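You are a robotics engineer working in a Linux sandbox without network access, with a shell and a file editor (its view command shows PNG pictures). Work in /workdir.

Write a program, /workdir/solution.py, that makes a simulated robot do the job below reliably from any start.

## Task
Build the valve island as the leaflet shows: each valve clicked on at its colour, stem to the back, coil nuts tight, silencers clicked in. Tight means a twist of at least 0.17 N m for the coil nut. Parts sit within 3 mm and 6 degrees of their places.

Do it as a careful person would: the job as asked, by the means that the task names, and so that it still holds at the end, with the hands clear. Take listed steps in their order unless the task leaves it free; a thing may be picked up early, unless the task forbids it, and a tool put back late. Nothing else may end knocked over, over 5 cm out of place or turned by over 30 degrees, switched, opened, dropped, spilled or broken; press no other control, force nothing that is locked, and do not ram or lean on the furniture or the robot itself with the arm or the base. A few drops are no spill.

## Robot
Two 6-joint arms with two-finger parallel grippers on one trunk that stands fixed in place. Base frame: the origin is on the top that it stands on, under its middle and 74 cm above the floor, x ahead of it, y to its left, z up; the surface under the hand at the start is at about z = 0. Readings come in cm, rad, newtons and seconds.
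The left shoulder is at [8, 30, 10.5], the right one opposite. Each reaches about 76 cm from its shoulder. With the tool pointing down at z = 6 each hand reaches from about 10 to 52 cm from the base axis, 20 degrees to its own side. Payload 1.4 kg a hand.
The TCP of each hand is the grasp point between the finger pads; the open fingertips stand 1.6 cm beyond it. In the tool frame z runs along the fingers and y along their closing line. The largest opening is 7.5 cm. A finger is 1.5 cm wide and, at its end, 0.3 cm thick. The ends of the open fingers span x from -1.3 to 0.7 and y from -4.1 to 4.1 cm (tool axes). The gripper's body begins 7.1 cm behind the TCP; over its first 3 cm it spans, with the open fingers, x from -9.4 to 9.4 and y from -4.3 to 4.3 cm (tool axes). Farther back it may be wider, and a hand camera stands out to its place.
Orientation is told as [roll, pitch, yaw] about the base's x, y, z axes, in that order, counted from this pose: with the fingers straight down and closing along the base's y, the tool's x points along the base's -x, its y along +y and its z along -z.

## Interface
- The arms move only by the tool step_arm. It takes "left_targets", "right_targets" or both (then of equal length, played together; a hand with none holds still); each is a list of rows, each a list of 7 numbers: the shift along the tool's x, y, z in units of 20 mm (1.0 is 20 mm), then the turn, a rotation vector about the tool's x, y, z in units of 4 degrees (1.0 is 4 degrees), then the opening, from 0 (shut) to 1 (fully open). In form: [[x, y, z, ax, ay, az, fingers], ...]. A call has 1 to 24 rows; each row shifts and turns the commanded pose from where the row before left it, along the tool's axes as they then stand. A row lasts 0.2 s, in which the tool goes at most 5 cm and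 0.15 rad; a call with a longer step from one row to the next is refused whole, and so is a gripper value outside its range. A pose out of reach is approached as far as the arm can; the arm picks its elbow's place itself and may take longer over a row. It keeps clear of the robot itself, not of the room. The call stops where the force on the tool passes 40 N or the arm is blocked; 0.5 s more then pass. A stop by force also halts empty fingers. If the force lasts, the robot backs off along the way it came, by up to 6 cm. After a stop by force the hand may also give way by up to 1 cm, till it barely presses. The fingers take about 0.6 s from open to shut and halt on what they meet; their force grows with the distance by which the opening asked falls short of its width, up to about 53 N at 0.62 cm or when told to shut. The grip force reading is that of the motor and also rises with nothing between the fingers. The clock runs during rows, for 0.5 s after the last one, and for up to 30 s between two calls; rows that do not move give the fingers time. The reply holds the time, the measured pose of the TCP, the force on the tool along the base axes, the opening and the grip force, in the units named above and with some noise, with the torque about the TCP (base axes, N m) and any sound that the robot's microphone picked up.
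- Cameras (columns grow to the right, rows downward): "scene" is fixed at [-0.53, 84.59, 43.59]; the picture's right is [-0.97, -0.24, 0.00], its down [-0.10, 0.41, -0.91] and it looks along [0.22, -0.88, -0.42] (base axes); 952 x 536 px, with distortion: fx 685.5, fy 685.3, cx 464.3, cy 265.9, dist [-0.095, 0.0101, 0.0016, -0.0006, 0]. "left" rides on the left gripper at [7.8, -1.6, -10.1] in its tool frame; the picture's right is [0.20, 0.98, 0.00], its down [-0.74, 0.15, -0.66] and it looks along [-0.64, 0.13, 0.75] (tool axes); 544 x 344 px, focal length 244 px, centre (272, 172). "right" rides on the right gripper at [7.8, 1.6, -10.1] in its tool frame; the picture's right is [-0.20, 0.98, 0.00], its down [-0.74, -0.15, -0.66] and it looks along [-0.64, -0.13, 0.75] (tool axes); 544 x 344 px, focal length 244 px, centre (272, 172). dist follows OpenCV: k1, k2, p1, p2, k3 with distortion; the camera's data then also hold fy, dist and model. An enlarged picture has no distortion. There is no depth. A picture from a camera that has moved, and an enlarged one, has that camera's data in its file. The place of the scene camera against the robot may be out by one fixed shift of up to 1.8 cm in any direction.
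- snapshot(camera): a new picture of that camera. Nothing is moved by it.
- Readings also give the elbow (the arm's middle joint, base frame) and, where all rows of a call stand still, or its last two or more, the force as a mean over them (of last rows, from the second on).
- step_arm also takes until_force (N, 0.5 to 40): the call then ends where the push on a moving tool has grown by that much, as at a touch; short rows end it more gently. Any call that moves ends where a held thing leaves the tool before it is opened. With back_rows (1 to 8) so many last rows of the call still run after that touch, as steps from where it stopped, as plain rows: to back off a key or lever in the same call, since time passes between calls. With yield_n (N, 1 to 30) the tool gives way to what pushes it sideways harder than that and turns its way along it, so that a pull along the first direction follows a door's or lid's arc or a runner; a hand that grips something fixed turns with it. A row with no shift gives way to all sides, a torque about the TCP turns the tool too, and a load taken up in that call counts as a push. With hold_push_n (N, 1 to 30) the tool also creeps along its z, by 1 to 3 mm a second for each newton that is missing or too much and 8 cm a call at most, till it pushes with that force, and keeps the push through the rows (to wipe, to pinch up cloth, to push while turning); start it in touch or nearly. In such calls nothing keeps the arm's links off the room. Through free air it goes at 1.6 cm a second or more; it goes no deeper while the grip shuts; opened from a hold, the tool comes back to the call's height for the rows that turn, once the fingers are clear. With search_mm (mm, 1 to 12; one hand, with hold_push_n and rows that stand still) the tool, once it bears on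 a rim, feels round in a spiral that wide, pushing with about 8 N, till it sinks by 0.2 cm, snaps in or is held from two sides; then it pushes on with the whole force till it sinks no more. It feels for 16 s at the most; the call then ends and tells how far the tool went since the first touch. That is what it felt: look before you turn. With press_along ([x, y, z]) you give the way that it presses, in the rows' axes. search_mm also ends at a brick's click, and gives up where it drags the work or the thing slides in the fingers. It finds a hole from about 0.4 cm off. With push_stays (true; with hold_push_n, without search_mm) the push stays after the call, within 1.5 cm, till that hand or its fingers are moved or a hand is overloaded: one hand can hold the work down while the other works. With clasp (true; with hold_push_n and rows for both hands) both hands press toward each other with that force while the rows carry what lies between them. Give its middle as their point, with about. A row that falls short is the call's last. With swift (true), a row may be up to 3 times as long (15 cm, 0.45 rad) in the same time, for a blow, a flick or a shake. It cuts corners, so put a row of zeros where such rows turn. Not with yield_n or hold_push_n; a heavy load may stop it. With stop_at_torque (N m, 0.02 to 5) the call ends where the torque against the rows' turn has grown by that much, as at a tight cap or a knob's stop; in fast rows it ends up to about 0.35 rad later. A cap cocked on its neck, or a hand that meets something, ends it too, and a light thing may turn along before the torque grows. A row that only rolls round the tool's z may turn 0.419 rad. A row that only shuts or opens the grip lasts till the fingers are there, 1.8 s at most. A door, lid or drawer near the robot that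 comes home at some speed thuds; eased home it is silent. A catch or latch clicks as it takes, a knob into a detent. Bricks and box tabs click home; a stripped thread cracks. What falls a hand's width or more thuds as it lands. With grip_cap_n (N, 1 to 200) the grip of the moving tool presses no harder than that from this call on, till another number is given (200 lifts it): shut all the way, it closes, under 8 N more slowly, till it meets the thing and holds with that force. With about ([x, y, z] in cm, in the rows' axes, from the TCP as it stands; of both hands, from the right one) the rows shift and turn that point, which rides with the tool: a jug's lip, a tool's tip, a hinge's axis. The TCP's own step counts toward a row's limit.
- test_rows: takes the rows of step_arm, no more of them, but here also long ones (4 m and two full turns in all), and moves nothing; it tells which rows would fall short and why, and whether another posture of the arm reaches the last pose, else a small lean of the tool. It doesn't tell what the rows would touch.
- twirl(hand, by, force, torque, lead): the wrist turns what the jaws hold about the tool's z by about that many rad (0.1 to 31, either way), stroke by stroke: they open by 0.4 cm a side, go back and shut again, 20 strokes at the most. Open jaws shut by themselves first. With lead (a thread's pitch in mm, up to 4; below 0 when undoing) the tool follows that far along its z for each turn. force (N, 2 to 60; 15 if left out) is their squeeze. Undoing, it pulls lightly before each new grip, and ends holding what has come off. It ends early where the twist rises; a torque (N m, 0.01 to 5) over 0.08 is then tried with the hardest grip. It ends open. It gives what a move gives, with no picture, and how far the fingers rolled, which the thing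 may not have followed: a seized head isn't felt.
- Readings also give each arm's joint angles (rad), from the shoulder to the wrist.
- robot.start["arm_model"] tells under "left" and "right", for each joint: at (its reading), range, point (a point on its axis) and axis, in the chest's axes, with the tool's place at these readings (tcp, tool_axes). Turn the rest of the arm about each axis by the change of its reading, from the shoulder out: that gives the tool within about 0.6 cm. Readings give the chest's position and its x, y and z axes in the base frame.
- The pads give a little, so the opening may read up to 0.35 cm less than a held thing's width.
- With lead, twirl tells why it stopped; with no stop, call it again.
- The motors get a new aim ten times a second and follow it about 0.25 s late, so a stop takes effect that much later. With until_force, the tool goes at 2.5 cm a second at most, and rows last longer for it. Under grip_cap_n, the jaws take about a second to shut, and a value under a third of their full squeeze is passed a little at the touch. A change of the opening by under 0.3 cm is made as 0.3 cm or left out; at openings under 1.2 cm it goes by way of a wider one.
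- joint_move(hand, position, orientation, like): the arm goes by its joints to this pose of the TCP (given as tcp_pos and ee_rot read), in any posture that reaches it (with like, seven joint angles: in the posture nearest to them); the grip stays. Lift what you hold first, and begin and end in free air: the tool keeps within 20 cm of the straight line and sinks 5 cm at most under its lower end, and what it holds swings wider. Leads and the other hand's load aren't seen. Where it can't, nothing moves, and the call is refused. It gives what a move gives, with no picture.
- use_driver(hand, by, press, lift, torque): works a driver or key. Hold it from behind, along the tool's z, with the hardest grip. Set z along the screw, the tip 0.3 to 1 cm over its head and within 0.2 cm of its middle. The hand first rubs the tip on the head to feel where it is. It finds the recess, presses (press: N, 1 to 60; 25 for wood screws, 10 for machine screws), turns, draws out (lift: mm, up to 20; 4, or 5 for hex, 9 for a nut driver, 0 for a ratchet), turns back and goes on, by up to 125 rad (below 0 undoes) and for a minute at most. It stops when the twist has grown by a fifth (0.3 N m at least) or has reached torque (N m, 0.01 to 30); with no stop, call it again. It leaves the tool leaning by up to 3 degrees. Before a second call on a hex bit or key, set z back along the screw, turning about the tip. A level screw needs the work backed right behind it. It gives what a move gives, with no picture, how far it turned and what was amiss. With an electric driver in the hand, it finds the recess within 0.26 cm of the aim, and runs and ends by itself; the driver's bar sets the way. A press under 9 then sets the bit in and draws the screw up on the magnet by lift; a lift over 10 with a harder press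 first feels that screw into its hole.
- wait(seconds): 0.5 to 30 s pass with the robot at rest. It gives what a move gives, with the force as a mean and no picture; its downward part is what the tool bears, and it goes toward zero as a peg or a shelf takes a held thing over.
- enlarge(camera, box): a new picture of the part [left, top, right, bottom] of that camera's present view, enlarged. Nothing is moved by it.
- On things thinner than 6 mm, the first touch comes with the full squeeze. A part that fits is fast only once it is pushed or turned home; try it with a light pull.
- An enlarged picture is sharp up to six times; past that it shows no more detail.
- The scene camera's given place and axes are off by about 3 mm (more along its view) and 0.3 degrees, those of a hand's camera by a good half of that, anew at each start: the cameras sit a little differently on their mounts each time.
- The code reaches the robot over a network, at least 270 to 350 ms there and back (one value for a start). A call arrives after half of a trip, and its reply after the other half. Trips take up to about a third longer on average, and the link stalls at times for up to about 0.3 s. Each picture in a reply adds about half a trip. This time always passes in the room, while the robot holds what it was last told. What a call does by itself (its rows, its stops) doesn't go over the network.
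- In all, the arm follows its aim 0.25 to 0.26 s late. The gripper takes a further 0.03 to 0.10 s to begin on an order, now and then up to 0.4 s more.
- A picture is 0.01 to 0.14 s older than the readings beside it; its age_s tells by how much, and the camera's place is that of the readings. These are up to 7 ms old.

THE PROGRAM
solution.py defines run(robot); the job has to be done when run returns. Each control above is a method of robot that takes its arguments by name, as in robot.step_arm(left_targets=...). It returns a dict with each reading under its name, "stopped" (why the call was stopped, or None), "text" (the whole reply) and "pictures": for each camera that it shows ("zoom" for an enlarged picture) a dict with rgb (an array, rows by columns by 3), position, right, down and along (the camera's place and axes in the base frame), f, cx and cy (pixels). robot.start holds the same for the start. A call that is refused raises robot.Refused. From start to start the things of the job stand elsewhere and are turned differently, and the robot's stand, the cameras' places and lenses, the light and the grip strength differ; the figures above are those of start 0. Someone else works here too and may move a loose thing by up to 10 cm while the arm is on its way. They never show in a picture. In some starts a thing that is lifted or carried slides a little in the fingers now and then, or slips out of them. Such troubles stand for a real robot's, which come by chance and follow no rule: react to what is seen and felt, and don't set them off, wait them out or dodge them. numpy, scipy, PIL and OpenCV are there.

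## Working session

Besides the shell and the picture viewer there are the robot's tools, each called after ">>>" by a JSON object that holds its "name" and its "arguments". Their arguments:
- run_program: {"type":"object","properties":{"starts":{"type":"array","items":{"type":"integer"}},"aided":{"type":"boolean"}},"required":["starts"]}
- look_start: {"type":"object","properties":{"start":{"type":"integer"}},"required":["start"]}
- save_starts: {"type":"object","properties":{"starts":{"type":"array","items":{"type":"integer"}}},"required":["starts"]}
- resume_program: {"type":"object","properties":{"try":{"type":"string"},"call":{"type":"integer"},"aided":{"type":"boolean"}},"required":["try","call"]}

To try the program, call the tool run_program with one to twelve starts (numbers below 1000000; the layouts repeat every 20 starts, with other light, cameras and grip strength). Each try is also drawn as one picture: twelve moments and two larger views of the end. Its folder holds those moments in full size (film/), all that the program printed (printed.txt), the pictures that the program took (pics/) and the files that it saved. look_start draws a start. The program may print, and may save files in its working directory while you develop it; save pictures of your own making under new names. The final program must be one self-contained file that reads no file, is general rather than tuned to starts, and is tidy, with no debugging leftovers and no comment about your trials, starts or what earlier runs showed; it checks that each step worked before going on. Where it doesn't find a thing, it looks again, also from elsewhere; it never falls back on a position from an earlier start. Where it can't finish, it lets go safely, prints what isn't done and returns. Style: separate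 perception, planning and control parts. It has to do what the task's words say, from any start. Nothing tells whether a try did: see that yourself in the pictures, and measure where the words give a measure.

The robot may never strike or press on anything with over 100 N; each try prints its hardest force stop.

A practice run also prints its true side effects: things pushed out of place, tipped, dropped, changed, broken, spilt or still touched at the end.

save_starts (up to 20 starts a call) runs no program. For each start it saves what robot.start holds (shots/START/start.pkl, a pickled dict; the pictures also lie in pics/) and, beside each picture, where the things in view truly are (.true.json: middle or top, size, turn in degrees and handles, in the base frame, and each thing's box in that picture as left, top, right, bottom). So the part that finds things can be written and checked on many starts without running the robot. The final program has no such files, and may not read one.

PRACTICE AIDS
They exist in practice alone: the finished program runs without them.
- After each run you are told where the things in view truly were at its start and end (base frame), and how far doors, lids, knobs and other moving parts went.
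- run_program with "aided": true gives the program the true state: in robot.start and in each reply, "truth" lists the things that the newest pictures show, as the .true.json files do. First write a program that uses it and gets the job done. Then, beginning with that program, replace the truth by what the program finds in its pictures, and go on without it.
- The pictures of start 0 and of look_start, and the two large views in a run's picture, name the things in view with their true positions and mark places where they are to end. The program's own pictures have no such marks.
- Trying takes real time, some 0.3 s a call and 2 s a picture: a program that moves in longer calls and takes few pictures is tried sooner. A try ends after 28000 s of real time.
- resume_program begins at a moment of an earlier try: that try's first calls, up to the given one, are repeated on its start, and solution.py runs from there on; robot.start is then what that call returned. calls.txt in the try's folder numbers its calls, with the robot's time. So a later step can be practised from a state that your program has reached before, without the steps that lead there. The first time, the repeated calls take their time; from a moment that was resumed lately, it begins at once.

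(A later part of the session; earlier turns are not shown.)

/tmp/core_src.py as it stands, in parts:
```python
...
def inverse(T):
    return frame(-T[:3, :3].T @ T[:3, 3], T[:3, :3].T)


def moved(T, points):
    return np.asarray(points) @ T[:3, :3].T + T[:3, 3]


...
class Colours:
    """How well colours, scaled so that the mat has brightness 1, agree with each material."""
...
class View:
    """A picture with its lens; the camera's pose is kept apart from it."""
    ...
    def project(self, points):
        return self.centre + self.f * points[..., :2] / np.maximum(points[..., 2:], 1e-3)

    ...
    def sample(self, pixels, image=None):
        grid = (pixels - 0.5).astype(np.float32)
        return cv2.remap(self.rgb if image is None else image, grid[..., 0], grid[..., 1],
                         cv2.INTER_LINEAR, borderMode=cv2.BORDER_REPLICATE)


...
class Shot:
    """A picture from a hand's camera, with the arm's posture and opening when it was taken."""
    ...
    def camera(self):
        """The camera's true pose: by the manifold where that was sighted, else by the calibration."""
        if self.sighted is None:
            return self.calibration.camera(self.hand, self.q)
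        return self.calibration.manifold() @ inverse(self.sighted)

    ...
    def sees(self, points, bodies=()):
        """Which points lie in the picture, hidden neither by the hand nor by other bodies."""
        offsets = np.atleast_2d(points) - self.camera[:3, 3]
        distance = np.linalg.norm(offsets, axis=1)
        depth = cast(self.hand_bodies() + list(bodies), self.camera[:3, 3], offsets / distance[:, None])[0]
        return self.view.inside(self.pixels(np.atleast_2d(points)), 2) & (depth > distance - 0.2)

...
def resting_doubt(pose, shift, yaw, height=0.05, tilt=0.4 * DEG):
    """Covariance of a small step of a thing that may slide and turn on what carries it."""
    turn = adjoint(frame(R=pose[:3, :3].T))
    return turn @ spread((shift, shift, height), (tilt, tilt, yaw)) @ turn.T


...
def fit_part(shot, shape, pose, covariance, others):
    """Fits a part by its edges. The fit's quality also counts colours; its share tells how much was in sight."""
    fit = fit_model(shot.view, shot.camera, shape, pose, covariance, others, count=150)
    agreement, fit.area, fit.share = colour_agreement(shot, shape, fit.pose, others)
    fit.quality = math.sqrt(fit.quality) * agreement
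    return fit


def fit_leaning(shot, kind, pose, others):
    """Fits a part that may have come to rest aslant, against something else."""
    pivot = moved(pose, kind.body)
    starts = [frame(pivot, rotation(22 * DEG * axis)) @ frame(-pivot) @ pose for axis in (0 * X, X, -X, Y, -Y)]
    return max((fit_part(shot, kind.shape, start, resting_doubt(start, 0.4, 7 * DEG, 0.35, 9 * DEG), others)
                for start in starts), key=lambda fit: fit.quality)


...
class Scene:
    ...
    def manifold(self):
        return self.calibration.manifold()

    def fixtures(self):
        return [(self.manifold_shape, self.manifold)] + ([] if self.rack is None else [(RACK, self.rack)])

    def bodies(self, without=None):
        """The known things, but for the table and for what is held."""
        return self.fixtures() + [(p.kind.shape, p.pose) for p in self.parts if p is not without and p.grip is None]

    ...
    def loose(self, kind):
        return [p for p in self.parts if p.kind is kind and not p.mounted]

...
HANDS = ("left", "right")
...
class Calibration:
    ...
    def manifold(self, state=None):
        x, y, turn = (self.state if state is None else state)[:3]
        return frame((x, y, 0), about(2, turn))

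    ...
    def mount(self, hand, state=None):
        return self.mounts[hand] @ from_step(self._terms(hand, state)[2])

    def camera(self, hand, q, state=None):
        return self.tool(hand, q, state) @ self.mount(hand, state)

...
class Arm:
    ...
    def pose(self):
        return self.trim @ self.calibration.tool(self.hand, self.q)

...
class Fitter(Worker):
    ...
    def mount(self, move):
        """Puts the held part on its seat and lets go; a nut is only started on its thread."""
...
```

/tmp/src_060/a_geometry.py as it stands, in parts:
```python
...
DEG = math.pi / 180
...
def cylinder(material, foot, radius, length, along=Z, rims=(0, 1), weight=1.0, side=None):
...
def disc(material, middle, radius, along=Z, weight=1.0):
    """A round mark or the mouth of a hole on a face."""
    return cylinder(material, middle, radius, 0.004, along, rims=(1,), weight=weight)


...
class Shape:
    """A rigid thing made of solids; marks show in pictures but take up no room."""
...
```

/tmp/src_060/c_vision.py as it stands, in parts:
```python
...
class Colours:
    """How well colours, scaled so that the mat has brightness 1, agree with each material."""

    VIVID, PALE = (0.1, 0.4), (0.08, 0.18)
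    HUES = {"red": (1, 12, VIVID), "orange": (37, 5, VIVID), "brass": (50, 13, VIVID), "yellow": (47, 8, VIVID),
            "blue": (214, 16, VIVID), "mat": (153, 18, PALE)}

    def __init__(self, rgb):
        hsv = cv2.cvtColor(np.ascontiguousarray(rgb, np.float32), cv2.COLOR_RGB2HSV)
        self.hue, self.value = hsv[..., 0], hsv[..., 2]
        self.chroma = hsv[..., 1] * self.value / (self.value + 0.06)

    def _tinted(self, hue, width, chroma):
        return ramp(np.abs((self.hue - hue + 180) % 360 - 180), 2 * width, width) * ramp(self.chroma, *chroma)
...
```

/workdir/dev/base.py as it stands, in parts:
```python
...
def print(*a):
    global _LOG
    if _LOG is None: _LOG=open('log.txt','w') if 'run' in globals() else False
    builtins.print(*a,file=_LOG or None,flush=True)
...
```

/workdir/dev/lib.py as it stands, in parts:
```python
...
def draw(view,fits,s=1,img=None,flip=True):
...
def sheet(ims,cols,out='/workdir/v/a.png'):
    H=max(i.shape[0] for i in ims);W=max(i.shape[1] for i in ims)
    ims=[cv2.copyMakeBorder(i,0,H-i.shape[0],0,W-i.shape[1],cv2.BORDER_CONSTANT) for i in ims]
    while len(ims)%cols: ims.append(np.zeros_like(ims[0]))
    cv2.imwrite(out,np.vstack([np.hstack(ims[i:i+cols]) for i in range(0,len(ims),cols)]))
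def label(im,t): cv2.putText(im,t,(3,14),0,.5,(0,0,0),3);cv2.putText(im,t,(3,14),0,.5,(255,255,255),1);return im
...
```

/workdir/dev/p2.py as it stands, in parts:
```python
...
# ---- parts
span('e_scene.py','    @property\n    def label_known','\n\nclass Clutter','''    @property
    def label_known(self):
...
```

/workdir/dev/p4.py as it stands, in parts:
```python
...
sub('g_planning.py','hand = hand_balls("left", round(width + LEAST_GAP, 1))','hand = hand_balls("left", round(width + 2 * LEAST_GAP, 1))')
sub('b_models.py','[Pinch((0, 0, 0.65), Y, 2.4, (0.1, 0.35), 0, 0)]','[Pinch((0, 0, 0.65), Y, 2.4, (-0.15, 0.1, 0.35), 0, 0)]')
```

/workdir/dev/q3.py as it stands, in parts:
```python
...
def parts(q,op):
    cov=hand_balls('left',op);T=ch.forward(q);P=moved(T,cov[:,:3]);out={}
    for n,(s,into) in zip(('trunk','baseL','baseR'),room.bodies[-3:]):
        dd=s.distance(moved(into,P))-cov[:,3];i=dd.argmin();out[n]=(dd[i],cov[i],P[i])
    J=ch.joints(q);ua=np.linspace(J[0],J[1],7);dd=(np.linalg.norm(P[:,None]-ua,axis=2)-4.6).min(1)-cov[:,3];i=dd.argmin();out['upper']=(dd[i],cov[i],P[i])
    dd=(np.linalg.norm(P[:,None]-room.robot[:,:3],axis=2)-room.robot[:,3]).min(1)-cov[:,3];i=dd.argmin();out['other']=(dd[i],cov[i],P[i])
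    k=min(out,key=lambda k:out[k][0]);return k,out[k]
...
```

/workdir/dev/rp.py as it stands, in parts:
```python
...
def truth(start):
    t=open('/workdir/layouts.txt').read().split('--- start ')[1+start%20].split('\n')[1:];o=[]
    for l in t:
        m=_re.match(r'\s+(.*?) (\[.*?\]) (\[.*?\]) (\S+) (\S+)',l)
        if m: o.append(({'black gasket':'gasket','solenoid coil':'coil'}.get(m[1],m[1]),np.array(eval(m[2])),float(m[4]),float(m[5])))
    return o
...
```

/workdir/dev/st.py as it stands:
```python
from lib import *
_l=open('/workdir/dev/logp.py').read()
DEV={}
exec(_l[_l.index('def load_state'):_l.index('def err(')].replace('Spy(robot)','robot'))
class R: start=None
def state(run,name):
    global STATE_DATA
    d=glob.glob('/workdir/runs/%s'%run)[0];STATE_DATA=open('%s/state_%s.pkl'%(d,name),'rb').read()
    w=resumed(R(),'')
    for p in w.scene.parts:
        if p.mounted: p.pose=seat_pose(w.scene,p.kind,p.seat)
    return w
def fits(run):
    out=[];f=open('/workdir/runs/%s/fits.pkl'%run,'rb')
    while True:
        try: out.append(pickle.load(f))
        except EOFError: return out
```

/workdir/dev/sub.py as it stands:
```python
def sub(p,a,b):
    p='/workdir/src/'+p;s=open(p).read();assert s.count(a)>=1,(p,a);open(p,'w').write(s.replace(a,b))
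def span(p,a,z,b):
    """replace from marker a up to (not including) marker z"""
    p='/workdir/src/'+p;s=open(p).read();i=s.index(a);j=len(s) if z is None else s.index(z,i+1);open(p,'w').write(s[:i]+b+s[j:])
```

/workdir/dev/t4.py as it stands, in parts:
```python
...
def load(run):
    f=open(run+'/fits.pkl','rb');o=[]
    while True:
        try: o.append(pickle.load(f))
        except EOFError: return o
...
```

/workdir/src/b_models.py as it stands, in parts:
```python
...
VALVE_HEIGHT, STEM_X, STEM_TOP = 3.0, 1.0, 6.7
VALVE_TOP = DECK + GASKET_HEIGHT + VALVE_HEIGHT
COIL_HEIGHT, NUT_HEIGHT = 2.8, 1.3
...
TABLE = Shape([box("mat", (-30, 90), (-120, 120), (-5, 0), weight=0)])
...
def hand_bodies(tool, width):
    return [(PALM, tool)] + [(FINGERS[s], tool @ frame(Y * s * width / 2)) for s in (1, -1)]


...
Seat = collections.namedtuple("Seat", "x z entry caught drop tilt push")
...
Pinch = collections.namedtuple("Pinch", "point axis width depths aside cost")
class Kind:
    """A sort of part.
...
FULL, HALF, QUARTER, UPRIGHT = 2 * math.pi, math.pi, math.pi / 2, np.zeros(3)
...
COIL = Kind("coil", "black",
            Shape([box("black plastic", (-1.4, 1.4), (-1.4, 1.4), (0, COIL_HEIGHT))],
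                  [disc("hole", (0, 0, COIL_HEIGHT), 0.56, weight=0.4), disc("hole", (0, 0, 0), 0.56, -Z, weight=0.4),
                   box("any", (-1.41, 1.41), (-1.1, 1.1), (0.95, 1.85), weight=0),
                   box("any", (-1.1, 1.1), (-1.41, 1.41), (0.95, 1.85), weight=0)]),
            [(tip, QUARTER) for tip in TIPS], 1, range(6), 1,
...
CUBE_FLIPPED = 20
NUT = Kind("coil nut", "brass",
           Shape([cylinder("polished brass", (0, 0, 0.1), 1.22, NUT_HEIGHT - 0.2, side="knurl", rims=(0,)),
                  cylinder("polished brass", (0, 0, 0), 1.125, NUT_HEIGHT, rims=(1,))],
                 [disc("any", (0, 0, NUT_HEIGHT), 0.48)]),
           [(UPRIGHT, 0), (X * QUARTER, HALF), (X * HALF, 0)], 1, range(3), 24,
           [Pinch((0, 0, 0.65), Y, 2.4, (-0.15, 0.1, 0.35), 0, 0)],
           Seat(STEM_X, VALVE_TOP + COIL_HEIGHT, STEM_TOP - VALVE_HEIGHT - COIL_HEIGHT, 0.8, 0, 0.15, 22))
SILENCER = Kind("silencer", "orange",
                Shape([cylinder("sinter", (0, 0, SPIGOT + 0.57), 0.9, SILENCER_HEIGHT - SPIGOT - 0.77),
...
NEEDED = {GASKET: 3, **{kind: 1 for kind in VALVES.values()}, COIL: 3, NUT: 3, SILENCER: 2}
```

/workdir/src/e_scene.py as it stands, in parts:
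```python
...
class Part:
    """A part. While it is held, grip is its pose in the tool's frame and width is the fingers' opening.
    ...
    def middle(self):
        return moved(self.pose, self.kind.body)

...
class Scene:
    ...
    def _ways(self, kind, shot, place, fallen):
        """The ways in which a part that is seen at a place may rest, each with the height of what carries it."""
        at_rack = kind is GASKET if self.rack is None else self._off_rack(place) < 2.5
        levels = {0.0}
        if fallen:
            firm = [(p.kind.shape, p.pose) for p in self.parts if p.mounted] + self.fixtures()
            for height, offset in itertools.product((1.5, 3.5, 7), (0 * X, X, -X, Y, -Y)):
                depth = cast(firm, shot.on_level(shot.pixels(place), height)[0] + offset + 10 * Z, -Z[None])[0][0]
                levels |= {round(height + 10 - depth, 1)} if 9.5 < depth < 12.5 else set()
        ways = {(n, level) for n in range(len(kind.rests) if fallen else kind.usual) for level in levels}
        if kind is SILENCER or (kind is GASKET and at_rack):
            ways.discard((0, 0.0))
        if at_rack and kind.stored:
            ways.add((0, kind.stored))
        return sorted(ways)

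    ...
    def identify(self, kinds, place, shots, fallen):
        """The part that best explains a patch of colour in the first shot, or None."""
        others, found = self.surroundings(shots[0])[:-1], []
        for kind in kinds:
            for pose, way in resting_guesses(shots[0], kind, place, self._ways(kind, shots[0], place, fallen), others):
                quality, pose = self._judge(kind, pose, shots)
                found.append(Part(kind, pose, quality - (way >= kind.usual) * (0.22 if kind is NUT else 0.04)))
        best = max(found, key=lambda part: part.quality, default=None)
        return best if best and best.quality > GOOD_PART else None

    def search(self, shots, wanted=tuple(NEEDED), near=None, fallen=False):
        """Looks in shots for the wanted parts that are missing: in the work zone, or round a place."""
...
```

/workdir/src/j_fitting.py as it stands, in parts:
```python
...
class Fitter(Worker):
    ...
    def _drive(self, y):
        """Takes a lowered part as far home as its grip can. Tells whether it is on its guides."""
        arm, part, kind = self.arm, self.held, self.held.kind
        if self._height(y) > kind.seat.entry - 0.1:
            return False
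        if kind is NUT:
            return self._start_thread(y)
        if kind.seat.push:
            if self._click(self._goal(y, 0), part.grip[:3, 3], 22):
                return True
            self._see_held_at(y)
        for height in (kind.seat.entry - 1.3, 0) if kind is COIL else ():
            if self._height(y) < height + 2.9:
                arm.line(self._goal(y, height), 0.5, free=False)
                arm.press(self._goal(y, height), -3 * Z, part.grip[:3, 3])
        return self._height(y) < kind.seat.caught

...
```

View /workdir/v/a.png

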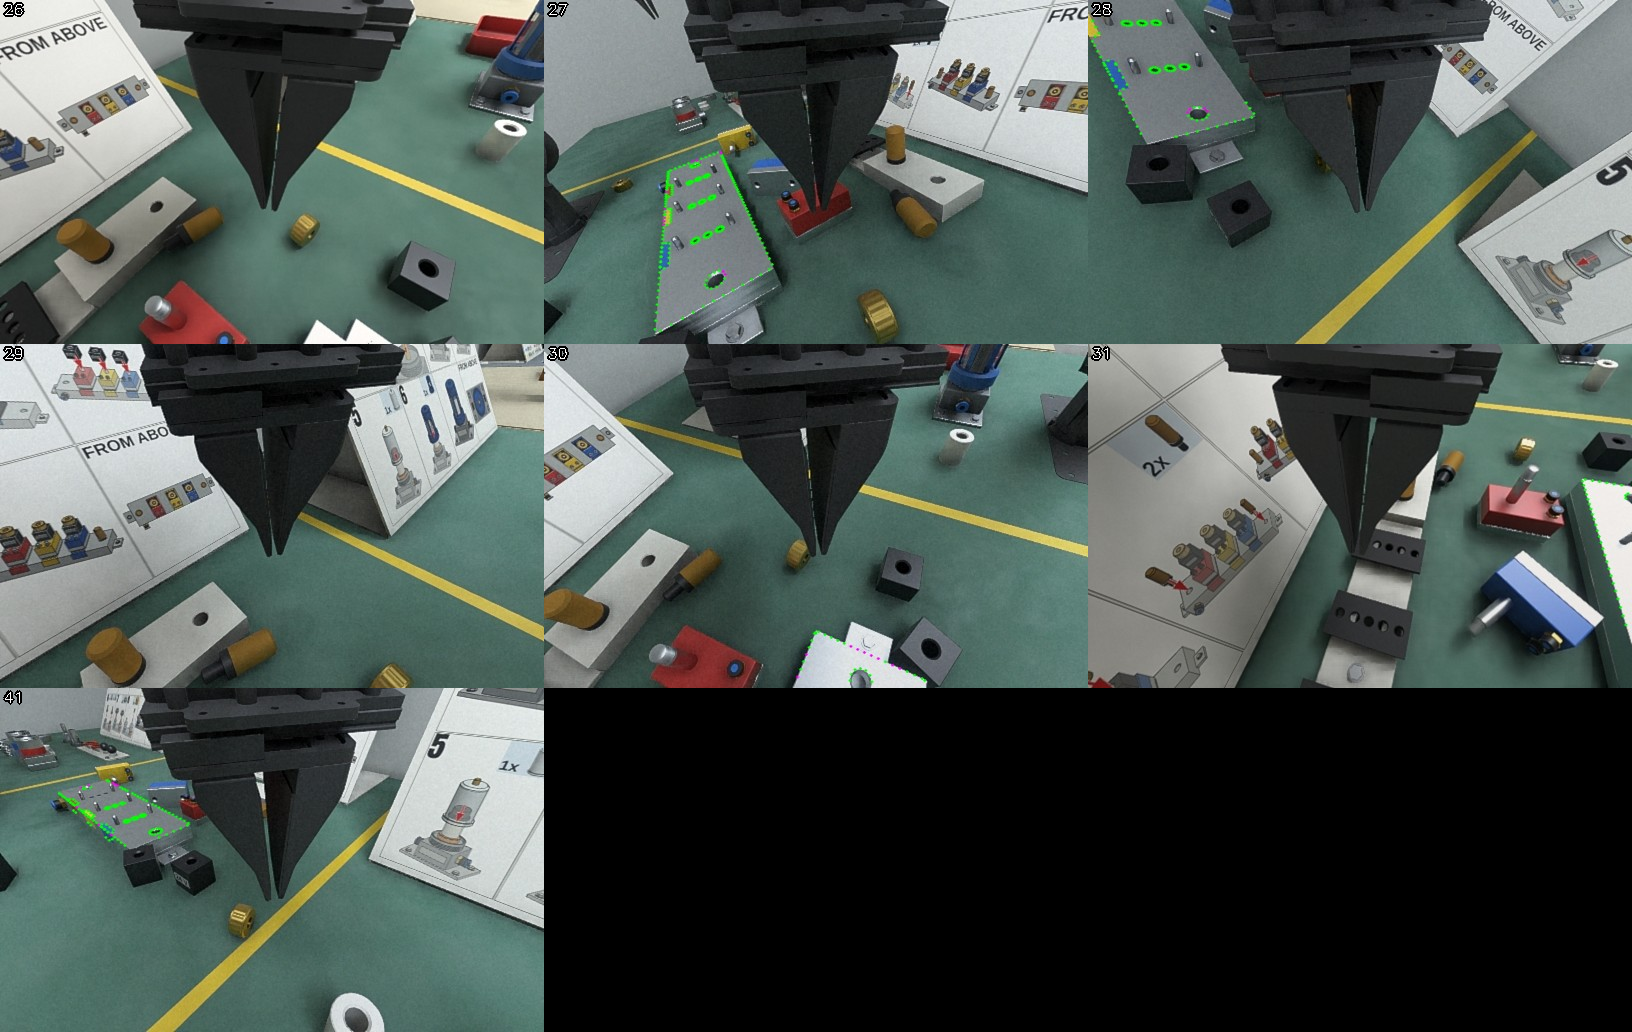

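```bash
cd /workdir; grep -n "def face" -B30 -A16 src/a_geometry.py | sed -n 1,120p; grep -n "def cylinder" -A22 src/a_geometry.py; cat dev/n2.py | head -40
```

```text
120-    def placed(self, T):
121-        """The same solid at a pose."""
122-        normals = self.planes[:, :3] @ T[:3, :3].T
123-        axis = self.axis and (moved(T, self.axis[0]), T[:3, :3] @ self.axis[1], self.axis[2])
124-        solid = Solid(self.material, np.c_[normals, self.planes[:, 3] + normals @ T[:3, 3]], moved(T, self.corners),
125-                      [moved(T, line) for line in self.lines], axis, self.rims, self.weight)
126-        solid.side_material = self.side_material
127-        return solid
128-
129-    def hit(self, origin, rays):
130-        """Depth and face at which the rays enter; the depth is infinite for a miss."""
131-        slope = rays @ self.planes[:, :3].T
132-        slope[np.abs(slope) < 1e-9] = 1e-9
133-        depth = (self.planes[:, 3] - self.planes[:, :3] @ origin) / slope
134-        enter = np.where(slope < 0, depth, -np.inf)
135-        near, face = enter.max(1), enter.argmax(1)
136-        far = np.where(slope > 0, depth, np.inf).min(1)
137-        if self.axis is not None:
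138-            foot, along, radius = self.axis
139-            offset = origin - foot
140-            offset = offset - (offset @ along) * along
141-            across = rays - np.outer(rays @ along, along)
142-            a, b = (across ** 2).sum(1) + 1e-12, across @ offset
143-            root = b * b - a * (offset @ offset - radius ** 2)
144-            half = np.sqrt(np.maximum(root, 0))
145-            side = np.where(root > 0, (-b - half) / a, np.inf)
146-            face = np.where(side > near, len(self.planes), face)
147-            near, far = np.maximum(near, side), np.minimum(far, (-b + half) / a)
148-        return np.where((near < far) & (near > 0), near, np.inf), face
149-
150:    def face(self, number, R):
151-        """What a face looks like when the solid is turned by R: shiny ones mirror the mat, or from above the light."""
152-        if number == len(self.planes):
153-            return self.side_material
154-        if self.material in SHINY:
155-            return SHINY[self.material][int(R[2] @ self.planes[number, :3] > 0.5)]
156-        return self.material
157-
158-    def distance(self, points):
159-        """Distance of points from the solid, below zero inside it."""
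160-        beyond = points @ self.planes[:, :3].T - self.planes[:, 3]
161-        if self.axis is not None:
162-            foot, along, radius = self.axis
163-            offset = points - foot
164-            beyond = np.c_[beyond, np.linalg.norm(offset - np.outer(offset @ along, along), axis=1) - radius]
165-        if beyond.shape[1] not in (3, 6):
166-            return beyond.max(1)
219:def cylinder(material, foot, radius, length, along=Z, rims=(0, 1), weight=1.0, side=None):
220-    foot, along = np.array(foot, float), np.array(along, float)
221-    u = unit(np.cross(along, (0.3, 0.5, 0.8)))
222-    ring = [radius * (math.cos(a) * u + math.sin(a) * np.cross(along, u)) for a in np.arange(16) * math.pi / 8]
223-    planes = [np.r_[along, along @ foot + length], np.r_[-along, -along @ foot]]
224-    corners = np.vstack([foot + ring, foot + length * along + ring])
225-    solid = Solid(material, planes, corners, axis=(foot, along, radius),
226-                  rims=[length * r for r in rims], weight=weight)
227-    solid.side_material = side or material
228-    return solid
229-
230-
231-def disc(material, middle, radius, along=Z, weight=1.0):
232-    """A round mark or the mouth of a hole on a face."""
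233-    return cylinder(material, middle, radius, 0.004, along, rims=(1,), weight=weight)
234-
235-
236-def polytope(material, corners, lines=()):
237-    """The hull of corners; lines are the pairs of them whose edges are looked for in pictures."""
238-    corners = np.array(corners, float)
239-    planes = np.unique(np.round(ConvexHull(corners).equations, 5), axis=0) * (1, 1, 1, -1)
240-    return Solid(material, planes, corners, [(corners[i], corners[j]) for i, j in lines])
241-
from lib import *
cover=hand_balls('left',3.0)
for name,h in (('flat',0.65),('side',1.22)):
  for depth in (-0.15,0.1,0.35):
    out=[]
    for t in (-52.5,-48,-45,-41,-37.5,-30,30,37.5,45,48,52.5):
        T=frame(Z*h,about(1,t*DEG)@TOOL_DOWN)@frame(Z*(depth-FINGER_TIP))
        z=moved(T,cover[:,:3])[:,2]-cover[:,3];far=np.linalg.norm(cover[:,:3],axis=1)>4
        out.append('%g:%.1f/%.1f'%(t,z[~far].min(),z[far].min()))
    print(name,depth,*out)
print(len(grasps_of(NUT)[0]))
```

```bash
cd /workdir; grep -n "SHINY" src/*.py; cd dev; cat > n4.py <<'E'
from st import *
for run,n in (('061_start100',31),('061_start101',25),('061_start101',40),('061_start103',26),('061_start101',36)):
    d=[d for d in fits(run) if d['n']==n and d['name']=='coil nut'][0]
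    pic=dict(d['pic']);pic['rgb']=cv2.imdecode(pic['rgb'],1)
    v=View(pic,d['balance']);P=d['pose'];eye=d['camera'][:3,3]
    top=(eye-P[:3,3])@P[:3,2]>0.65
    a=np.linspace(0,6.28,12,endpoint=False)
    pts=moved(P,np.c_[0.8*np.cos(a),0.8*np.sin(a),np.full(12,1.3*top)])
    c=Colours(v.sample(v.project(moved(inverse(d['camera']),pts))[None]))
    print(run,n,'hue',c.hue[0].round(),'val',c.value[0].round(2),'chroma',c.chroma[0].round(2))
E
python n4.py
```

```text
src/a_geometry.py:26:SHINY = {"metal": ("mirror", "deck"), "black plastic": ("black", "sheen")}
src/a_geometry.py:154:        if self.material in SHINY:
src/a_geometry.py:155:            return SHINY[self.material][int(R[2] @ self.planes[number, :3] > 0.5)]
061_start100 31 hue [74. 73. 71. 70. 70. 69. 66. 66. 68. 70. 72. 73.] val [0.52 0.54 0.54 0.54 0.52 0.46 0.43 0.41 0.4  0.42 0.44 0.49] chroma [0.52 0.51 0.52 0.53 0.52 0.53 0.53 0.53 0.53 0.52 0.54 0.52]
061_start101 25 hue [78. 79. 77. 78. 79. 78. 78. 78. 78. 79. 77. 79.] val [0.67 0.66 0.66 0.65 0.66 0.67 0.67 0.67 0.67 0.67 0.66 0.66] chroma [0.46 0.46 0.46 0.48 0.46 0.46 0.46 0.45 0.46 0.46 0.46 0.46]
061_start101 40 hue [75. 75. 74. 74. 73. 72. 75. 76. 76. 76. 77. 77.] val [0.52 0.55 0.53 0.47 0.43 0.39 0.38 0.36 0.35 0.36 0.41 0.48] chroma [0.52 0.51 0.52 0.52 0.52 0.52 0.53 0.53 0.53 0.52 0.53 0.52]
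061_start103 26 hue [48. 44. 45. 46. 46. 43. 48. 41. 44. 45. 46. 45.] val [1.08 1.29 1.08 1.53 1.53 1.81 1.5  1.82 1.72 1.06 0.98 1.27] chroma [0.55 0.56 0.55 0.51 0.51 0.44 0.47 0.4  0.48 0.55 0.62 0.55]
061_start101 36 hue [ 87.  56.  46.  46.  46.  45.  59. 107.  71.  50.  60. 112.] val [0.75 0.71 0.9  0.94 0.85 0.88 0.78 0.77 0.72 0.8  0.65 0.77] chroma [0.28 0.47 0.55 0.55 0.55 0.57 0.4  0.27 0.42 0.56 0.52 0.25]
```

```bash
cd /workdir/dev; cat > ed.py <<'E'
from sub import *
sub('a_geometry.py','"black plastic": ("black", "sheen")}','"black plastic": ("black", "sheen"), "turned brass": ("olive", "polished brass")}')
sub('c_vision.py','"blue": (214, 16, VIVID), "mat"','"olive": (70, 17, VIVID), "blue": (214, 16, VIVID), "mat"')
span('b_models.py','NUT = Kind(','           Seat(STEM_X, VALVE_TOP + COIL','''NUT = Kind("coil nut", "brass",
           Shape([cylinder("turned brass", (0, 0, 0.1), 1.22, NUT_HEIGHT - 0.2, side="knurl", rims=(0,)),
                  cylinder("turned brass", (0, 0, 0), 1.125, NUT_HEIGHT, side="polished brass", rims=(1,))],
                 [disc("any", (0, 0, NUT_HEIGHT), 0.48), disc("any", (0, 0, 0), 0.48, -Z)]),
           [(UPRIGHT, 0), (X * QUARTER, HALF)], 1, [0], 24, [Pinch((0, 0, 0.65), Y, 2.4, (-0.15, 0.1, 0.35), 0, 0)],
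''')
E
python ed.py; grep -n "SHINY =" ../src/a_geometry.py | awk '{print length}'
cat > n5.py <<'E'
from st import *
def shot_of(w,d):
    pic=dict(d['pic']);pic['rgb']=cv2.imdecode(pic['rgb'],1)
    hand=min(HANDS,key=lambda h:np.abs(inverse(d['tool'])@d['camera']-w.calibration.mount(h)).sum())
    s=Shot(pic,hand,d['width'],w.calibration,d['balance']);s.sighted=inverse(d['camera'])@w.calibration.manifold();return s
if __name__=='__main__':
  ims=[]
  for run,n in (('061_start100',31),('061_start101',25),('061_start101',40),('061_start103',26),('061_start101',36),('061_start102',31)):
    w=state(run,'survey');d=[d for d in fits(run) if d['n']==n and d['name']=='coil nut'][0];s=shot_of(w,d)
    P=min((p for k,p in d['parts'] if k=='coil nut'),key=lambda p:np.linalg.norm(p[:3,3]-d['pose'][:3,3]))
    others=s.hand_bodies()+[(TABLE,np.eye(4))]
    fs=[fit_part(s,NUT.shape,P,resting_doubt(P,a,b*DEG,.3,DEG),others) for a,b in ((.4,6),(.7,12))]+[fit_leaning(s,NUT,P,others)]
    print(run,n,['%.2f'%f.quality for f in fs]);ims.append(label(draw(s.view,[fs[1]]),'%s %d'%(run,n)))
  sheet(ims,3)
E
python n5.py
```

```text
122
061_start100 31 ['0.69', '0.69', '0.69']
061_start101 25 ['0.81', '0.81', '0.81']
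061_start101 40 ['0.77', '0.77', '0.77']
061_start103 26 ['0.22', '0.22', '0.28']
061_start101 36 ['0.66', '0.63', '0.65']
061_start102 31 ['0.31', '0.30', '0.40']
```

View /workdir/v/a.png

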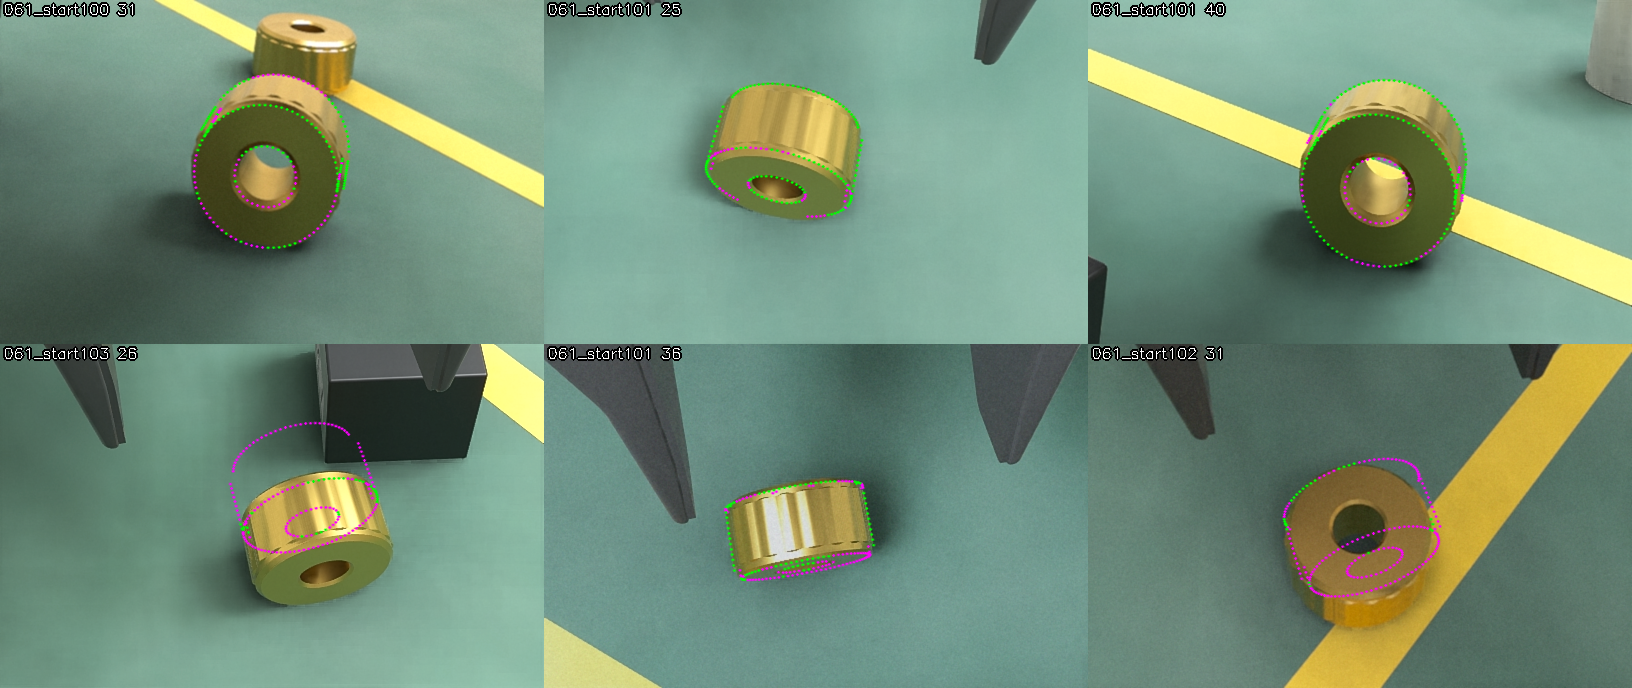

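```bash
cd /workdir; sed -n 18,30p src/a_geometry.py; sed -n 104,120p src/a_geometry.py; sed -n 166,218p src/a_geometry.py; sed -n 242,282p src/a_geometry.py
```

```text
# ======================================================================================
# Geometry
# ======================================================================================

X, Y, Z = np.eye(3)
CROSS = np.vstack([np.eye(3), -np.eye(3)])
DEG = math.pi / 180
SHINY = {"metal": ("mirror", "deck"), "black plastic": ("black", "sheen"), "turned brass": ("olive", "polished brass")}


def unit(v):
    return v / (np.linalg.norm(v) + 1e-12)
    """A covariance of small steps from its standard deviations."""
    return np.diag(np.r_[np.broadcast_to(shift, 3), np.broadcast_to(turn, 3)] ** 2.0)


class Solid:
    """A convex solid: what lies behind all its planes and, with a radius, within it of its axis."""

    def __init__(self, material, planes, corners, lines=(), axis=None, rims=(), weight=1.0):
        self.material, self.weight = material, weight
        self.planes = np.array(planes, float)
        self.corners = np.array(corners, float)
        self.lines, self.axis, self.rims = lines, axis, rims
        self.middle = (self.corners.min(0) + self.corners.max(0)) / 2
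        self.reach = np.linalg.norm(self.corners - self.middle, axis=1).max()
        self.side_material = material

    def placed(self, T):
            return beyond.max(1)
        return np.linalg.norm(np.maximum(beyond, 0), axis=1) + np.minimum(beyond.max(1), 0)

    def outline(self, eye, spacing):
        """Points on the edges that an eye may see, with their tangents."""
        points, tangents, lines = [np.zeros((0, 3))], [np.zeros((0, 3))], list(self.lines)
        if self.axis is not None:
            foot, along, radius = self.axis
            toward = eye - foot - ((eye - foot) @ along) * along
            u = unit(toward)
            v = np.cross(along, u)
            count = max(12, int(2 * math.pi * radius / spacing))
            angle = (np.arange(count)[:, None] + 0.5) * 2 * math.pi / count
            for height in self.rims:
                points.append(foot + height * along + radius * (np.cos(angle) * u + np.sin(angle) * v))
                tangents.append(np.cos(angle) * v - np.sin(angle) * u)
            length = self.planes[0, 3] + self.planes[1, 3]
            cosine = radius / (np.linalg.norm(toward) + 1e-9)
            if length > 0.2 and cosine < 1:
                for sign in (1, -1):
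                    side = foot + radius * (cosine * u + sign * math.sqrt(1 - cosine ** 2) * v)
                    lines.append((side, side + length * along))
        for a, b in lines:
            count = max(1, int(np.linalg.norm(b - a) / spacing))
            points.append(a + (np.arange(count)[:, None] + 0.5) / count * (b - a))
            tangents.append(np.tile(unit(b - a), (count, 1)))
        return np.vstack(points), np.vstack(tangents)

    def skin(self, spacing):
        """Points spread over the solid's surface."""
        hull = ConvexHull(self.corners, qhull_options="QJ")
        points = []
        for a, b, c in self.corners[hull.simplices]:
            n = int(max(np.linalg.norm(b - a), np.linalg.norm(c - a), np.linalg.norm(c - b)) / spacing * 2) + 1
            points += [a + (b - a) * i / n + (c - a) * j / n for i in range(n + 1) for j in range(n + 1 - i)]
        points = np.vstack([self.corners[::1 if self.axis is None else 2], points])
        return points[np.sort(np.unique(np.round(points / spacing), axis=0, return_index=True)[1])]


def box(material, x, y, z, bevel=0.0, weight=1.0):
    """A box from its extents; a bevel draws its edges in."""
    low, high = np.array([x, y, z], float).T
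    planes = [np.r_[s * a, s * (high if s > 0 else low) @ a] for a in (Z, X, Y) for s in (1, -1)]
    corners = np.array(list(itertools.product(x, y, z)), float)
    inner = corners - 0.4 * bevel * np.sign(corners - (low + high) / 2)
    lines = [(inner[i], inner[j]) for i, j in itertools.combinations(range(8), 2)
             if (i ^ j) in (1, 2, 4) and np.linalg.norm(inner[i] - inner[j]) > 0.05]
    flat = int(np.argmin(high - low))
    if (high - low)[flat] < 0.05:
        lines = [(a, b) for a, b in lines if a[flat] > (low + high)[flat] / 2]
    return Solid(material, planes, corners, lines, weight=weight)



class Shape:
    """A rigid thing made of solids; marks show in pictures but take up no room."""

    def __init__(self, solids, marks=()):
        self.solids, self.marks = list(solids), list(marks)
        self.visible = self.solids + self.marks
        self.corners = np.vstack([s.corners for s in self.solids])
        self.low, self.high = self.corners.min(0), self.corners.max(0)
        self.middle = (self.low + self.high) / 2
        self.reach = np.linalg.norm(self.corners - self.middle, axis=1).max()

    def skin(self):
        return np.vstack([self.corners[::2]] + [s.skin(1.0) for s in self.solids])

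    def distance(self, points):
        return np.min([s.distance(points) for s in self.solids], axis=0)

    def joined(self, other, T):
        """This shape with another fixed to it at a pose."""
        return Shape(self.solids + [s.placed(T) for s in other.solids], self.marks + [s.placed(T) for s in other.marks])


def cast(bodies, origin, rays):
    """What unit rays meet first among (shape, pose) bodies: depth, body, solid and face numbers."""
    depth = np.full(len(rays), np.inf)
    what = np.full((len(rays), 3), -1)
    for b, (shape, pose) in enumerate(bodies):
        start, local = moved(inverse(pose), origin), rays @ pose[:3, :3]
        for s, solid in enumerate(shape.visible):
            offset = solid.middle - start
            close = np.flatnonzero(offset @ offset - (local @ offset) ** 2 < solid.reach ** 2)
            if len(close):
                found, face = solid.hit(start, local[close])
                nearer = found < depth[close]
                index = close[nearer]
                depth[index], what[index, 0], what[index, 1], what[index, 2] = found[nearer], b, s, face[nearer]
    return depth, what
```

```bash
cd /workdir/dev; cat > ed.py <<'E'
from sub import *
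sub('a_geometry.py','SHINY = {"metal": ("mirror", "deck"), "black plastic": ("black", "sheen"), "turned brass": ("olive", "polished brass")}',
 'SHINY = {"metal": ("mirror", "deck"), "black plastic": ("black", "sheen"), "bare brass": ("olive", "polished brass")}')
sub('a_geometry.py','''    """A convex solid: what lies behind all its planes and, with a radius, within it of its axis."""
''','''    """A convex solid: what lies behind all its planes and, with a radius, within it of its axis.

    The rims of a round one are the heights of its circular edges; if it is reversible, over the end far from the eye.
    """
''')
sub('a_geometry.py','        self.side_material = material\n','        self.side_material, self.reversible = material, False\n')
sub('a_geometry.py','        solid.side_material = self.side_material\n','        solid.side_material, solid.reversible = self.side_material, self.reversible\n')
sub('a_geometry.py','''            for height in self.rims:
                points.append(foot + height''','''            length = self.planes[0, 3] + self.planes[1, 3]
            from_below = self.reversible and (eye - self.middle) @ along < 0
            for height in length - np.array(self.rims) if from_below else self.rims:
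                points.append(foot + height''')
sub('a_geometry.py','''            length = self.planes[0, 3] + self.planes[1, 3]
            cosine''','''            cosine''')
sub('a_geometry.py','weight=1.0, side=None):','weight=1.0, side=None, reversible=False):')
sub('a_geometry.py','    solid.side_material = side or material\n','    solid.side_material, solid.reversible = side or material, reversible\n')
span('b_models.py','NUT = Kind(','           Seat(STEM_X, VALVE_TOP + COIL','''NUT = Kind("coil nut", "brass",
           Shape([cylinder("bare brass", (0, 0, 0.1), 1.22, NUT_HEIGHT - 0.2, Z, [0], side="knurl", reversible=True),
                  cylinder("bare brass", (0, 0, 0), 1.125, NUT_HEIGHT, Z, [1], side="polished brass", reversible=True)],
                 [disc("any", (0, 0, NUT_HEIGHT), 0.48), disc("any", (0, 0, 0), 0.48, -Z)]),
           [(UPRIGHT, 0), (X * QUARTER, HALF), (X * HALF, 0)], 1, range(3), 24,
           [Pinch((0, 0, 0.65), Y, 2.4, (-0.15, 0.1, 0.35), 0, 0)],
''')
sub('e_scene.py','''        if at_rack and kind.stored:''','''        if kind is NUT:
            ways -= {(UPSIDE_DOWN, level) for level in levels}
        if at_rack and kind.stored:''')
sub('e_scene.py','''        """The ways in which a part that is seen at a place may rest, each with the height of what carries it."""
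''','''        """The ways in which a part that is seen at a place may rest, each with the height of what carries it.

        A nut looks the same upside down, so it is taken to be upright until it is tried.
        """
''')
sub('b_models.py','SILENCER = Kind(','UPSIDE_DOWN = 2\nSILENCER = Kind(')
sub('e_scene.py','(way >= kind.usual) * (0.22 if kind is NUT else 0.04)','0.04 * (way >= kind.usual)')
E
python ed.py; python n5.py
cat > n6.py <<'E'
from n5 import *
import sys
orig=Scene._judge
rows=[]
def judge(self,kind,pose,shots):
    q,p=orig(self,kind,pose,shots);rows.append((q,p));return q,p
Scene._judge=judge
def test(run,ns,truth,tag):
    w=state(run,'survey');F=fits(run);sc=w.scene
    for n in ns:
        ds=[d for d in F if d['n']==n and d['name']=='manifold']
        if not ds: continue
        d=ds[0];s=shot_of(w,d)
        K={k.name:k for k in NEEDED}
        sc.parts=[Part(K[k],p,1) for k,p in d['parts'] if k!='coil nut' or np.linalg.norm(p[:2,3]-truth[:2])>2.5]
        sc.parts=sc.parts+[];before=len(sc.parts);rows.clear()
        if s.sees(np.array([truth]))[0]==0: continue
        sc.search([s],[NUT],np.array(truth),True)
        near=[(q,p) for q,p in rows if np.linalg.norm(moved(p,NUT.body)[:2]-truth[:2])<2]
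        flat=max([q for q,p in near if abs(p[2,2])>.5],default=0);rim=max([q for q,p in near if abs(p[2,2])<.5],default=0)
        print(tag,run,n,'dist %d'%np.linalg.norm(s.camera[:3,3]-truth),'flat %.2f rim %.2f'%(flat,rim),'found',[(p.middle.round(1),round(p.pose[2,2])) for p in sc.parts[before:]])
if __name__=='__main__':
    test('061_start101',[26,27,28,29,30,31],np.array([31.7,0.1,1.1]),'RIM')
    test('061_start101',[41],np.array([22.5,-8.9,1.1]),'RIM')
    test('061_start100',[32],np.array([23.2,-9.8,1.1]),'RIM')
    test('061_start103',[27],np.array([31.1,-19.8,1.1]),'RIM')
    test('061_start100',[26,32],np.array([28,-14.9,.7]),'flat')
    test('061_start102',[26],np.array([42.8,-12.3,.7]),'flat')
    test('061_start102',[32,33],np.array([10.6,-14.5,.7]),'flat')
    test('061_start103',[21],np.array([23.8,23.6,.7]),'flat')
E
python n6.py
```

```text
061_start100 31 ['0.69', '0.69', '0.69']
061_start101 25 ['0.84', '0.84', '0.84']
061_start101 40 ['0.77', '0.77', '0.77']
061_start103 26 ['0.17', '0.17', '0.39']
061_start101 36 ['0.66', '0.63', '0.69']
061_start102 31 ['0.31', '0.30', '0.40']
RIM 061_start101 26 dist 20 flat 0.46 rim 0.76 found [(array([32. , -0.5,  1.2]), 0)]
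RIM 061_start101 27 dist 16 flat 0.00 rim 0.73 found [(array([31.6,  0. ,  1.2]), 0)]
RIM 061_start101 30 dist 21 flat 0.45 rim 0.76 found [(array([31.6,  0. ,  1.2]), 0)]
RIM 061_start101 31 dist 33 flat 0.00 rim 0.66 found [(array([41.5,  9.4,  3. ]), 0)]
RIM 061_start101 41 dist 20 flat 0.61 rim 0.69 found [(array([22.4, -9.2,  1.2]), 0)]
RIM 061_start100 32 dist 21 flat 0.68 rim 0.85 found [(array([ 23.4, -10.2,   1.2]), 0)]
RIM 061_start103 27 dist 21 flat 0.63 rim 0.82 found [(array([ 31. , -19.7,   1.2]), 0)]
flat 061_start100 26 dist 20 flat 0.67 rim 0.52 found [(array([ 27.8, -15.1,   0.6]), 1)]
flat 061_start100 32 dist 26 flat 0.71 rim 0.49 found [(array([ 23.4, -10.2,   1.2]), 0), (array([ 28.3, -15.5,   0.6]), 1)]
flat 061_start102 26 dist 20 flat 0.84 rim 0.60 found [(array([ 42.6, -12. ,   0.6]), 1)]
flat 061_start102 32 dist 21 flat 0.00 rim 0.00 found []
flat 061_start102 33 dist 20 flat 0.00 rim 0.00 found []
flat 061_start103 21 dist 24 flat 0.68 rim 0.00 found [(array([24.1, 23.9,  0.6]), 1)]
```

```bash
cd /workdir/dev; cat > n7.py <<'E'
from n6 import *
import collections
tot=collections.Counter()
for run in sorted(glob.glob('/workdir/runs/059_*'))[int(sys.argv[1])::2]:
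    run=os.path.basename(run);w=state(run,'survey');sc=w.scene;F=fits(run);N=pickle.load(open('/workdir/runs/%s/state_survey.pkl'%run,'rb'))['n']
    nuts=sc.loose(NUT);rest=[p for p in sc.parts if p.kind is not NUT]
    ds={d['n']:d for d in F if d['n']<=N and d['name']=='manifold'}
    for n,d in ds.items():
        s=shot_of(w,d)
        for nut in nuts:
            t=nut.middle
            if not s.sees(np.array([t]),sc.fixtures()+[(p.kind.shape,p.pose) for p in rest])[0] or np.linalg.norm(s.camera[:3,3]-t)>30: continue
            sc.parts=rest+[p for p in nuts if p is not nut];k=len(sc.parts);rows.clear()
            sc.search([s],[NUT],t,True)
            near=[(q,p) for q,p in rows if np.linalg.norm(moved(p,NUT.body)[:2]-t[:2])<2]
            flat=max([q for q,p in near if abs(p[2,2])>.5],default=0);rim=max([q for q,p in near if abs(p[2,2])<.5],default=0)
            f=sc.parts[k:];res='none' if not f else 'ghost' if np.linalg.norm(f[0].middle-t)>2.5 else 'rim' if f[0].overturned else 'ok'
            tot[res]+=1
            if res!='ok' or rim>flat-.05: print(run,n,res,'dist %d'%np.linalg.norm(s.camera[:3,3]-t),'flat %.2f rim %.2f'%(flat,rim),t,[p.middle for p in f],flush=True)
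print(tot)
E
(timeout 560 python n7.py 0 > /tmp/n7a.txt & timeout 560 python n7.py 1 > /tmp/n7b.txt; wait); cat /tmp/n7a.txt /tmp/n7b.txt
```

```text
Counter({'ok': 9})
Counter({'ok': 8})
```

```bash
cd /workdir/dev; cat > n7.py <<'E'
from n6 import *
import collections
tot=collections.Counter();K={k.name:k for k in NEEDED}
for run in sorted(glob.glob('/workdir/runs/05[59]_*'))[int(sys.argv[1])::2]:
    run=os.path.basename(run)
    if not os.path.exists('/workdir/runs/%s/state_survey.pkl'%run): continue
    try: w=state(run,'survey')
    except Exception as e: continue
    sc=w.scene;F=fits(run);N=pickle.load(open('/workdir/runs/%s/state_survey.pkl'%run,'rb'))['n']
    parts0=[(p.kind.name,p.pose) for p in sc.parts]
    ds={d['n']:d for d in F if d['name']=='manifold' and d['pic']['f']<300}
    for n,d in ds.items():
        s=shot_of(w,d);parts=[Part(K[k],p,1) for k,p in (parts0 if n<=N else d['parts'])]
        for nut in [p for p in parts if p.kind is NUT and p.pose[2,3]<.3]:
            t=nut.middle;sc.parts=[p for p in parts if p is not nut]
            if not s.sees(np.array([t]),sc.bodies())[0] or np.linalg.norm(s.camera[:3,3]-t)>38: continue
            k=len(sc.parts);rows.clear()
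            sc.search([s],[NUT],t,True)
            near=[(q,p) for q,p in rows if np.linalg.norm(moved(p,NUT.body)[:2]-t[:2])<2]
            flat=max([q for q,p in near if abs(p[2,2])>.5],default=0);rim=max([q for q,p in near if abs(p[2,2])<.5],default=0)
            f=sc.parts[k:];res='none' if not f else 'ghost' if np.linalg.norm(f[0].middle-t)>2.5 else 'rim' if f[0].overturned else 'ok'
            tot[res]+=1
            if res!='ok' or rim>flat-.05: print(run,n,res,'dist %d'%np.linalg.norm(s.camera[:3,3]-t),'flat %.2f rim %.2f'%(flat,rim),t,[p.middle for p in f],flush=True)
print(tot)
E
(timeout 560 python n7.py 0 > /tmp/n7a.txt 2>&1 & timeout 560 python n7.py 1 > /tmp/n7b.txt 2>&1; wait); cat /tmp/n7a.txt /tmp/n7b.txt
```

```text
055_start132 13 none dist 32 flat 0.00 rim 0.00 [13.161 22.952  0.647] []
055_start138 1 ghost dist 36 flat 0.42 rim 0.00 [25.846 33.943  0.642] [array([22.844, 35.748,  1.203])]
055_start138 5 ghost dist 35 flat 0.53 rim 0.00 [25.846 33.943  0.642] [array([14.693, 35.591,  1.195])]
055_start138 13 none dist 34 flat 0.00 rim 0.00 [25.846 33.943  0.642] []
055_start140 1 none dist 37 flat 0.00 rim 0.00 [31.444 40.201  0.635] []
055_start140 5 none dist 34 flat 0.00 rim 0.00 [31.444 40.201  0.635] []
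055_start140 16 none dist 36 flat 0.00 rim 0.00 [31.444 40.201  0.635] []
055_start142 2 none dist 37 flat 0.00 rim 0.00 [19.319 20.922  0.648] []
055_start142 14 ok dist 36 flat 0.00 rim 0.61 [19.319 20.922  0.648] [array([18.882, 23.28 ,  0.661])]
055_start144 13 none dist 30 flat 0.00 rim 0.00 [34.048 13.49   0.637] []
059_start147 8 none dist 36 flat 0.46 rim 0.00 [35.384 20.293  0.644] []
059_start149 6 none dist 31 flat 0.00 rim 0.00 [24.26  23.51   0.647] []
059_start149 6 none dist 36 flat 0.00 rim 0.00 [40.332 26.788  0.653] []
059_start151 15 none dist 36 flat 0.00 rim 0.00 [27.527 22.196  0.648] []
059_start155 3 rim dist 36 flat 0.55 rim 0.00 [25.541 36.572  0.667] [array([23.381, 35.479,  1.199])]
059_start155 88 none dist 34 flat 0.00 rim 0.00 [30.856 31.19   0.64 ] []
Counter({'ok': 97, 'none': 12, 'ghost': 2, 'rim': 1})
055_start139 2 none dist 36 flat 0.00 rim 0.00 [38.381 19.183  0.652] []
055_start141 16 none dist 35 flat 0.00 rim 0.00 [31.63  42.54   0.646] []
055_start143 6 ghost dist 37 flat 0.76 rim 0.00 [23.97  23.706  0.635] [array([15.003, 31.24 ,  1.206])]
055_start151 13 none dist 36 flat 0.00 rim 0.00 [27.684 22.168  0.645] []
055_start151 16 none dist 37 flat 0.00 rim 0.00 [27.684 22.168  0.645] []
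059_start148 3 ghost dist 37 flat 0.00 rim 0.00 [21.929 26.086  0.638] [array([23.188, 35.933,  1.2  ])]
059_start148 8 ghost dist 35 flat 0.82 rim 0.00 [32.319 28.718  0.641] [array([47.066, 36.021,  1.201])]
059_start150 8 ghost dist 36 flat 0.77 rim 0.00 [36.306 22.534  0.641] [array([42.663, 36.405,  1.203])]
059_start150 8 ghost dist 35 flat 0.72 rim 0.51 [34.529 29.546  0.635] [array([42.663, 36.405,  1.203])]
059_start150 107 none dist 33 flat 0.00 rim 0.00 [36.306 22.534  0.641] []
059_start152 15 none dist 32 flat 0.00 rim 0.00 [12.91  22.819  0.643] []
059_start152 15 none dist 33 flat 0.00 rim 0.00 [35.37  20.941  0.635] []
Counter({'ok': 118, 'none': 7, 'ghost': 5})
```

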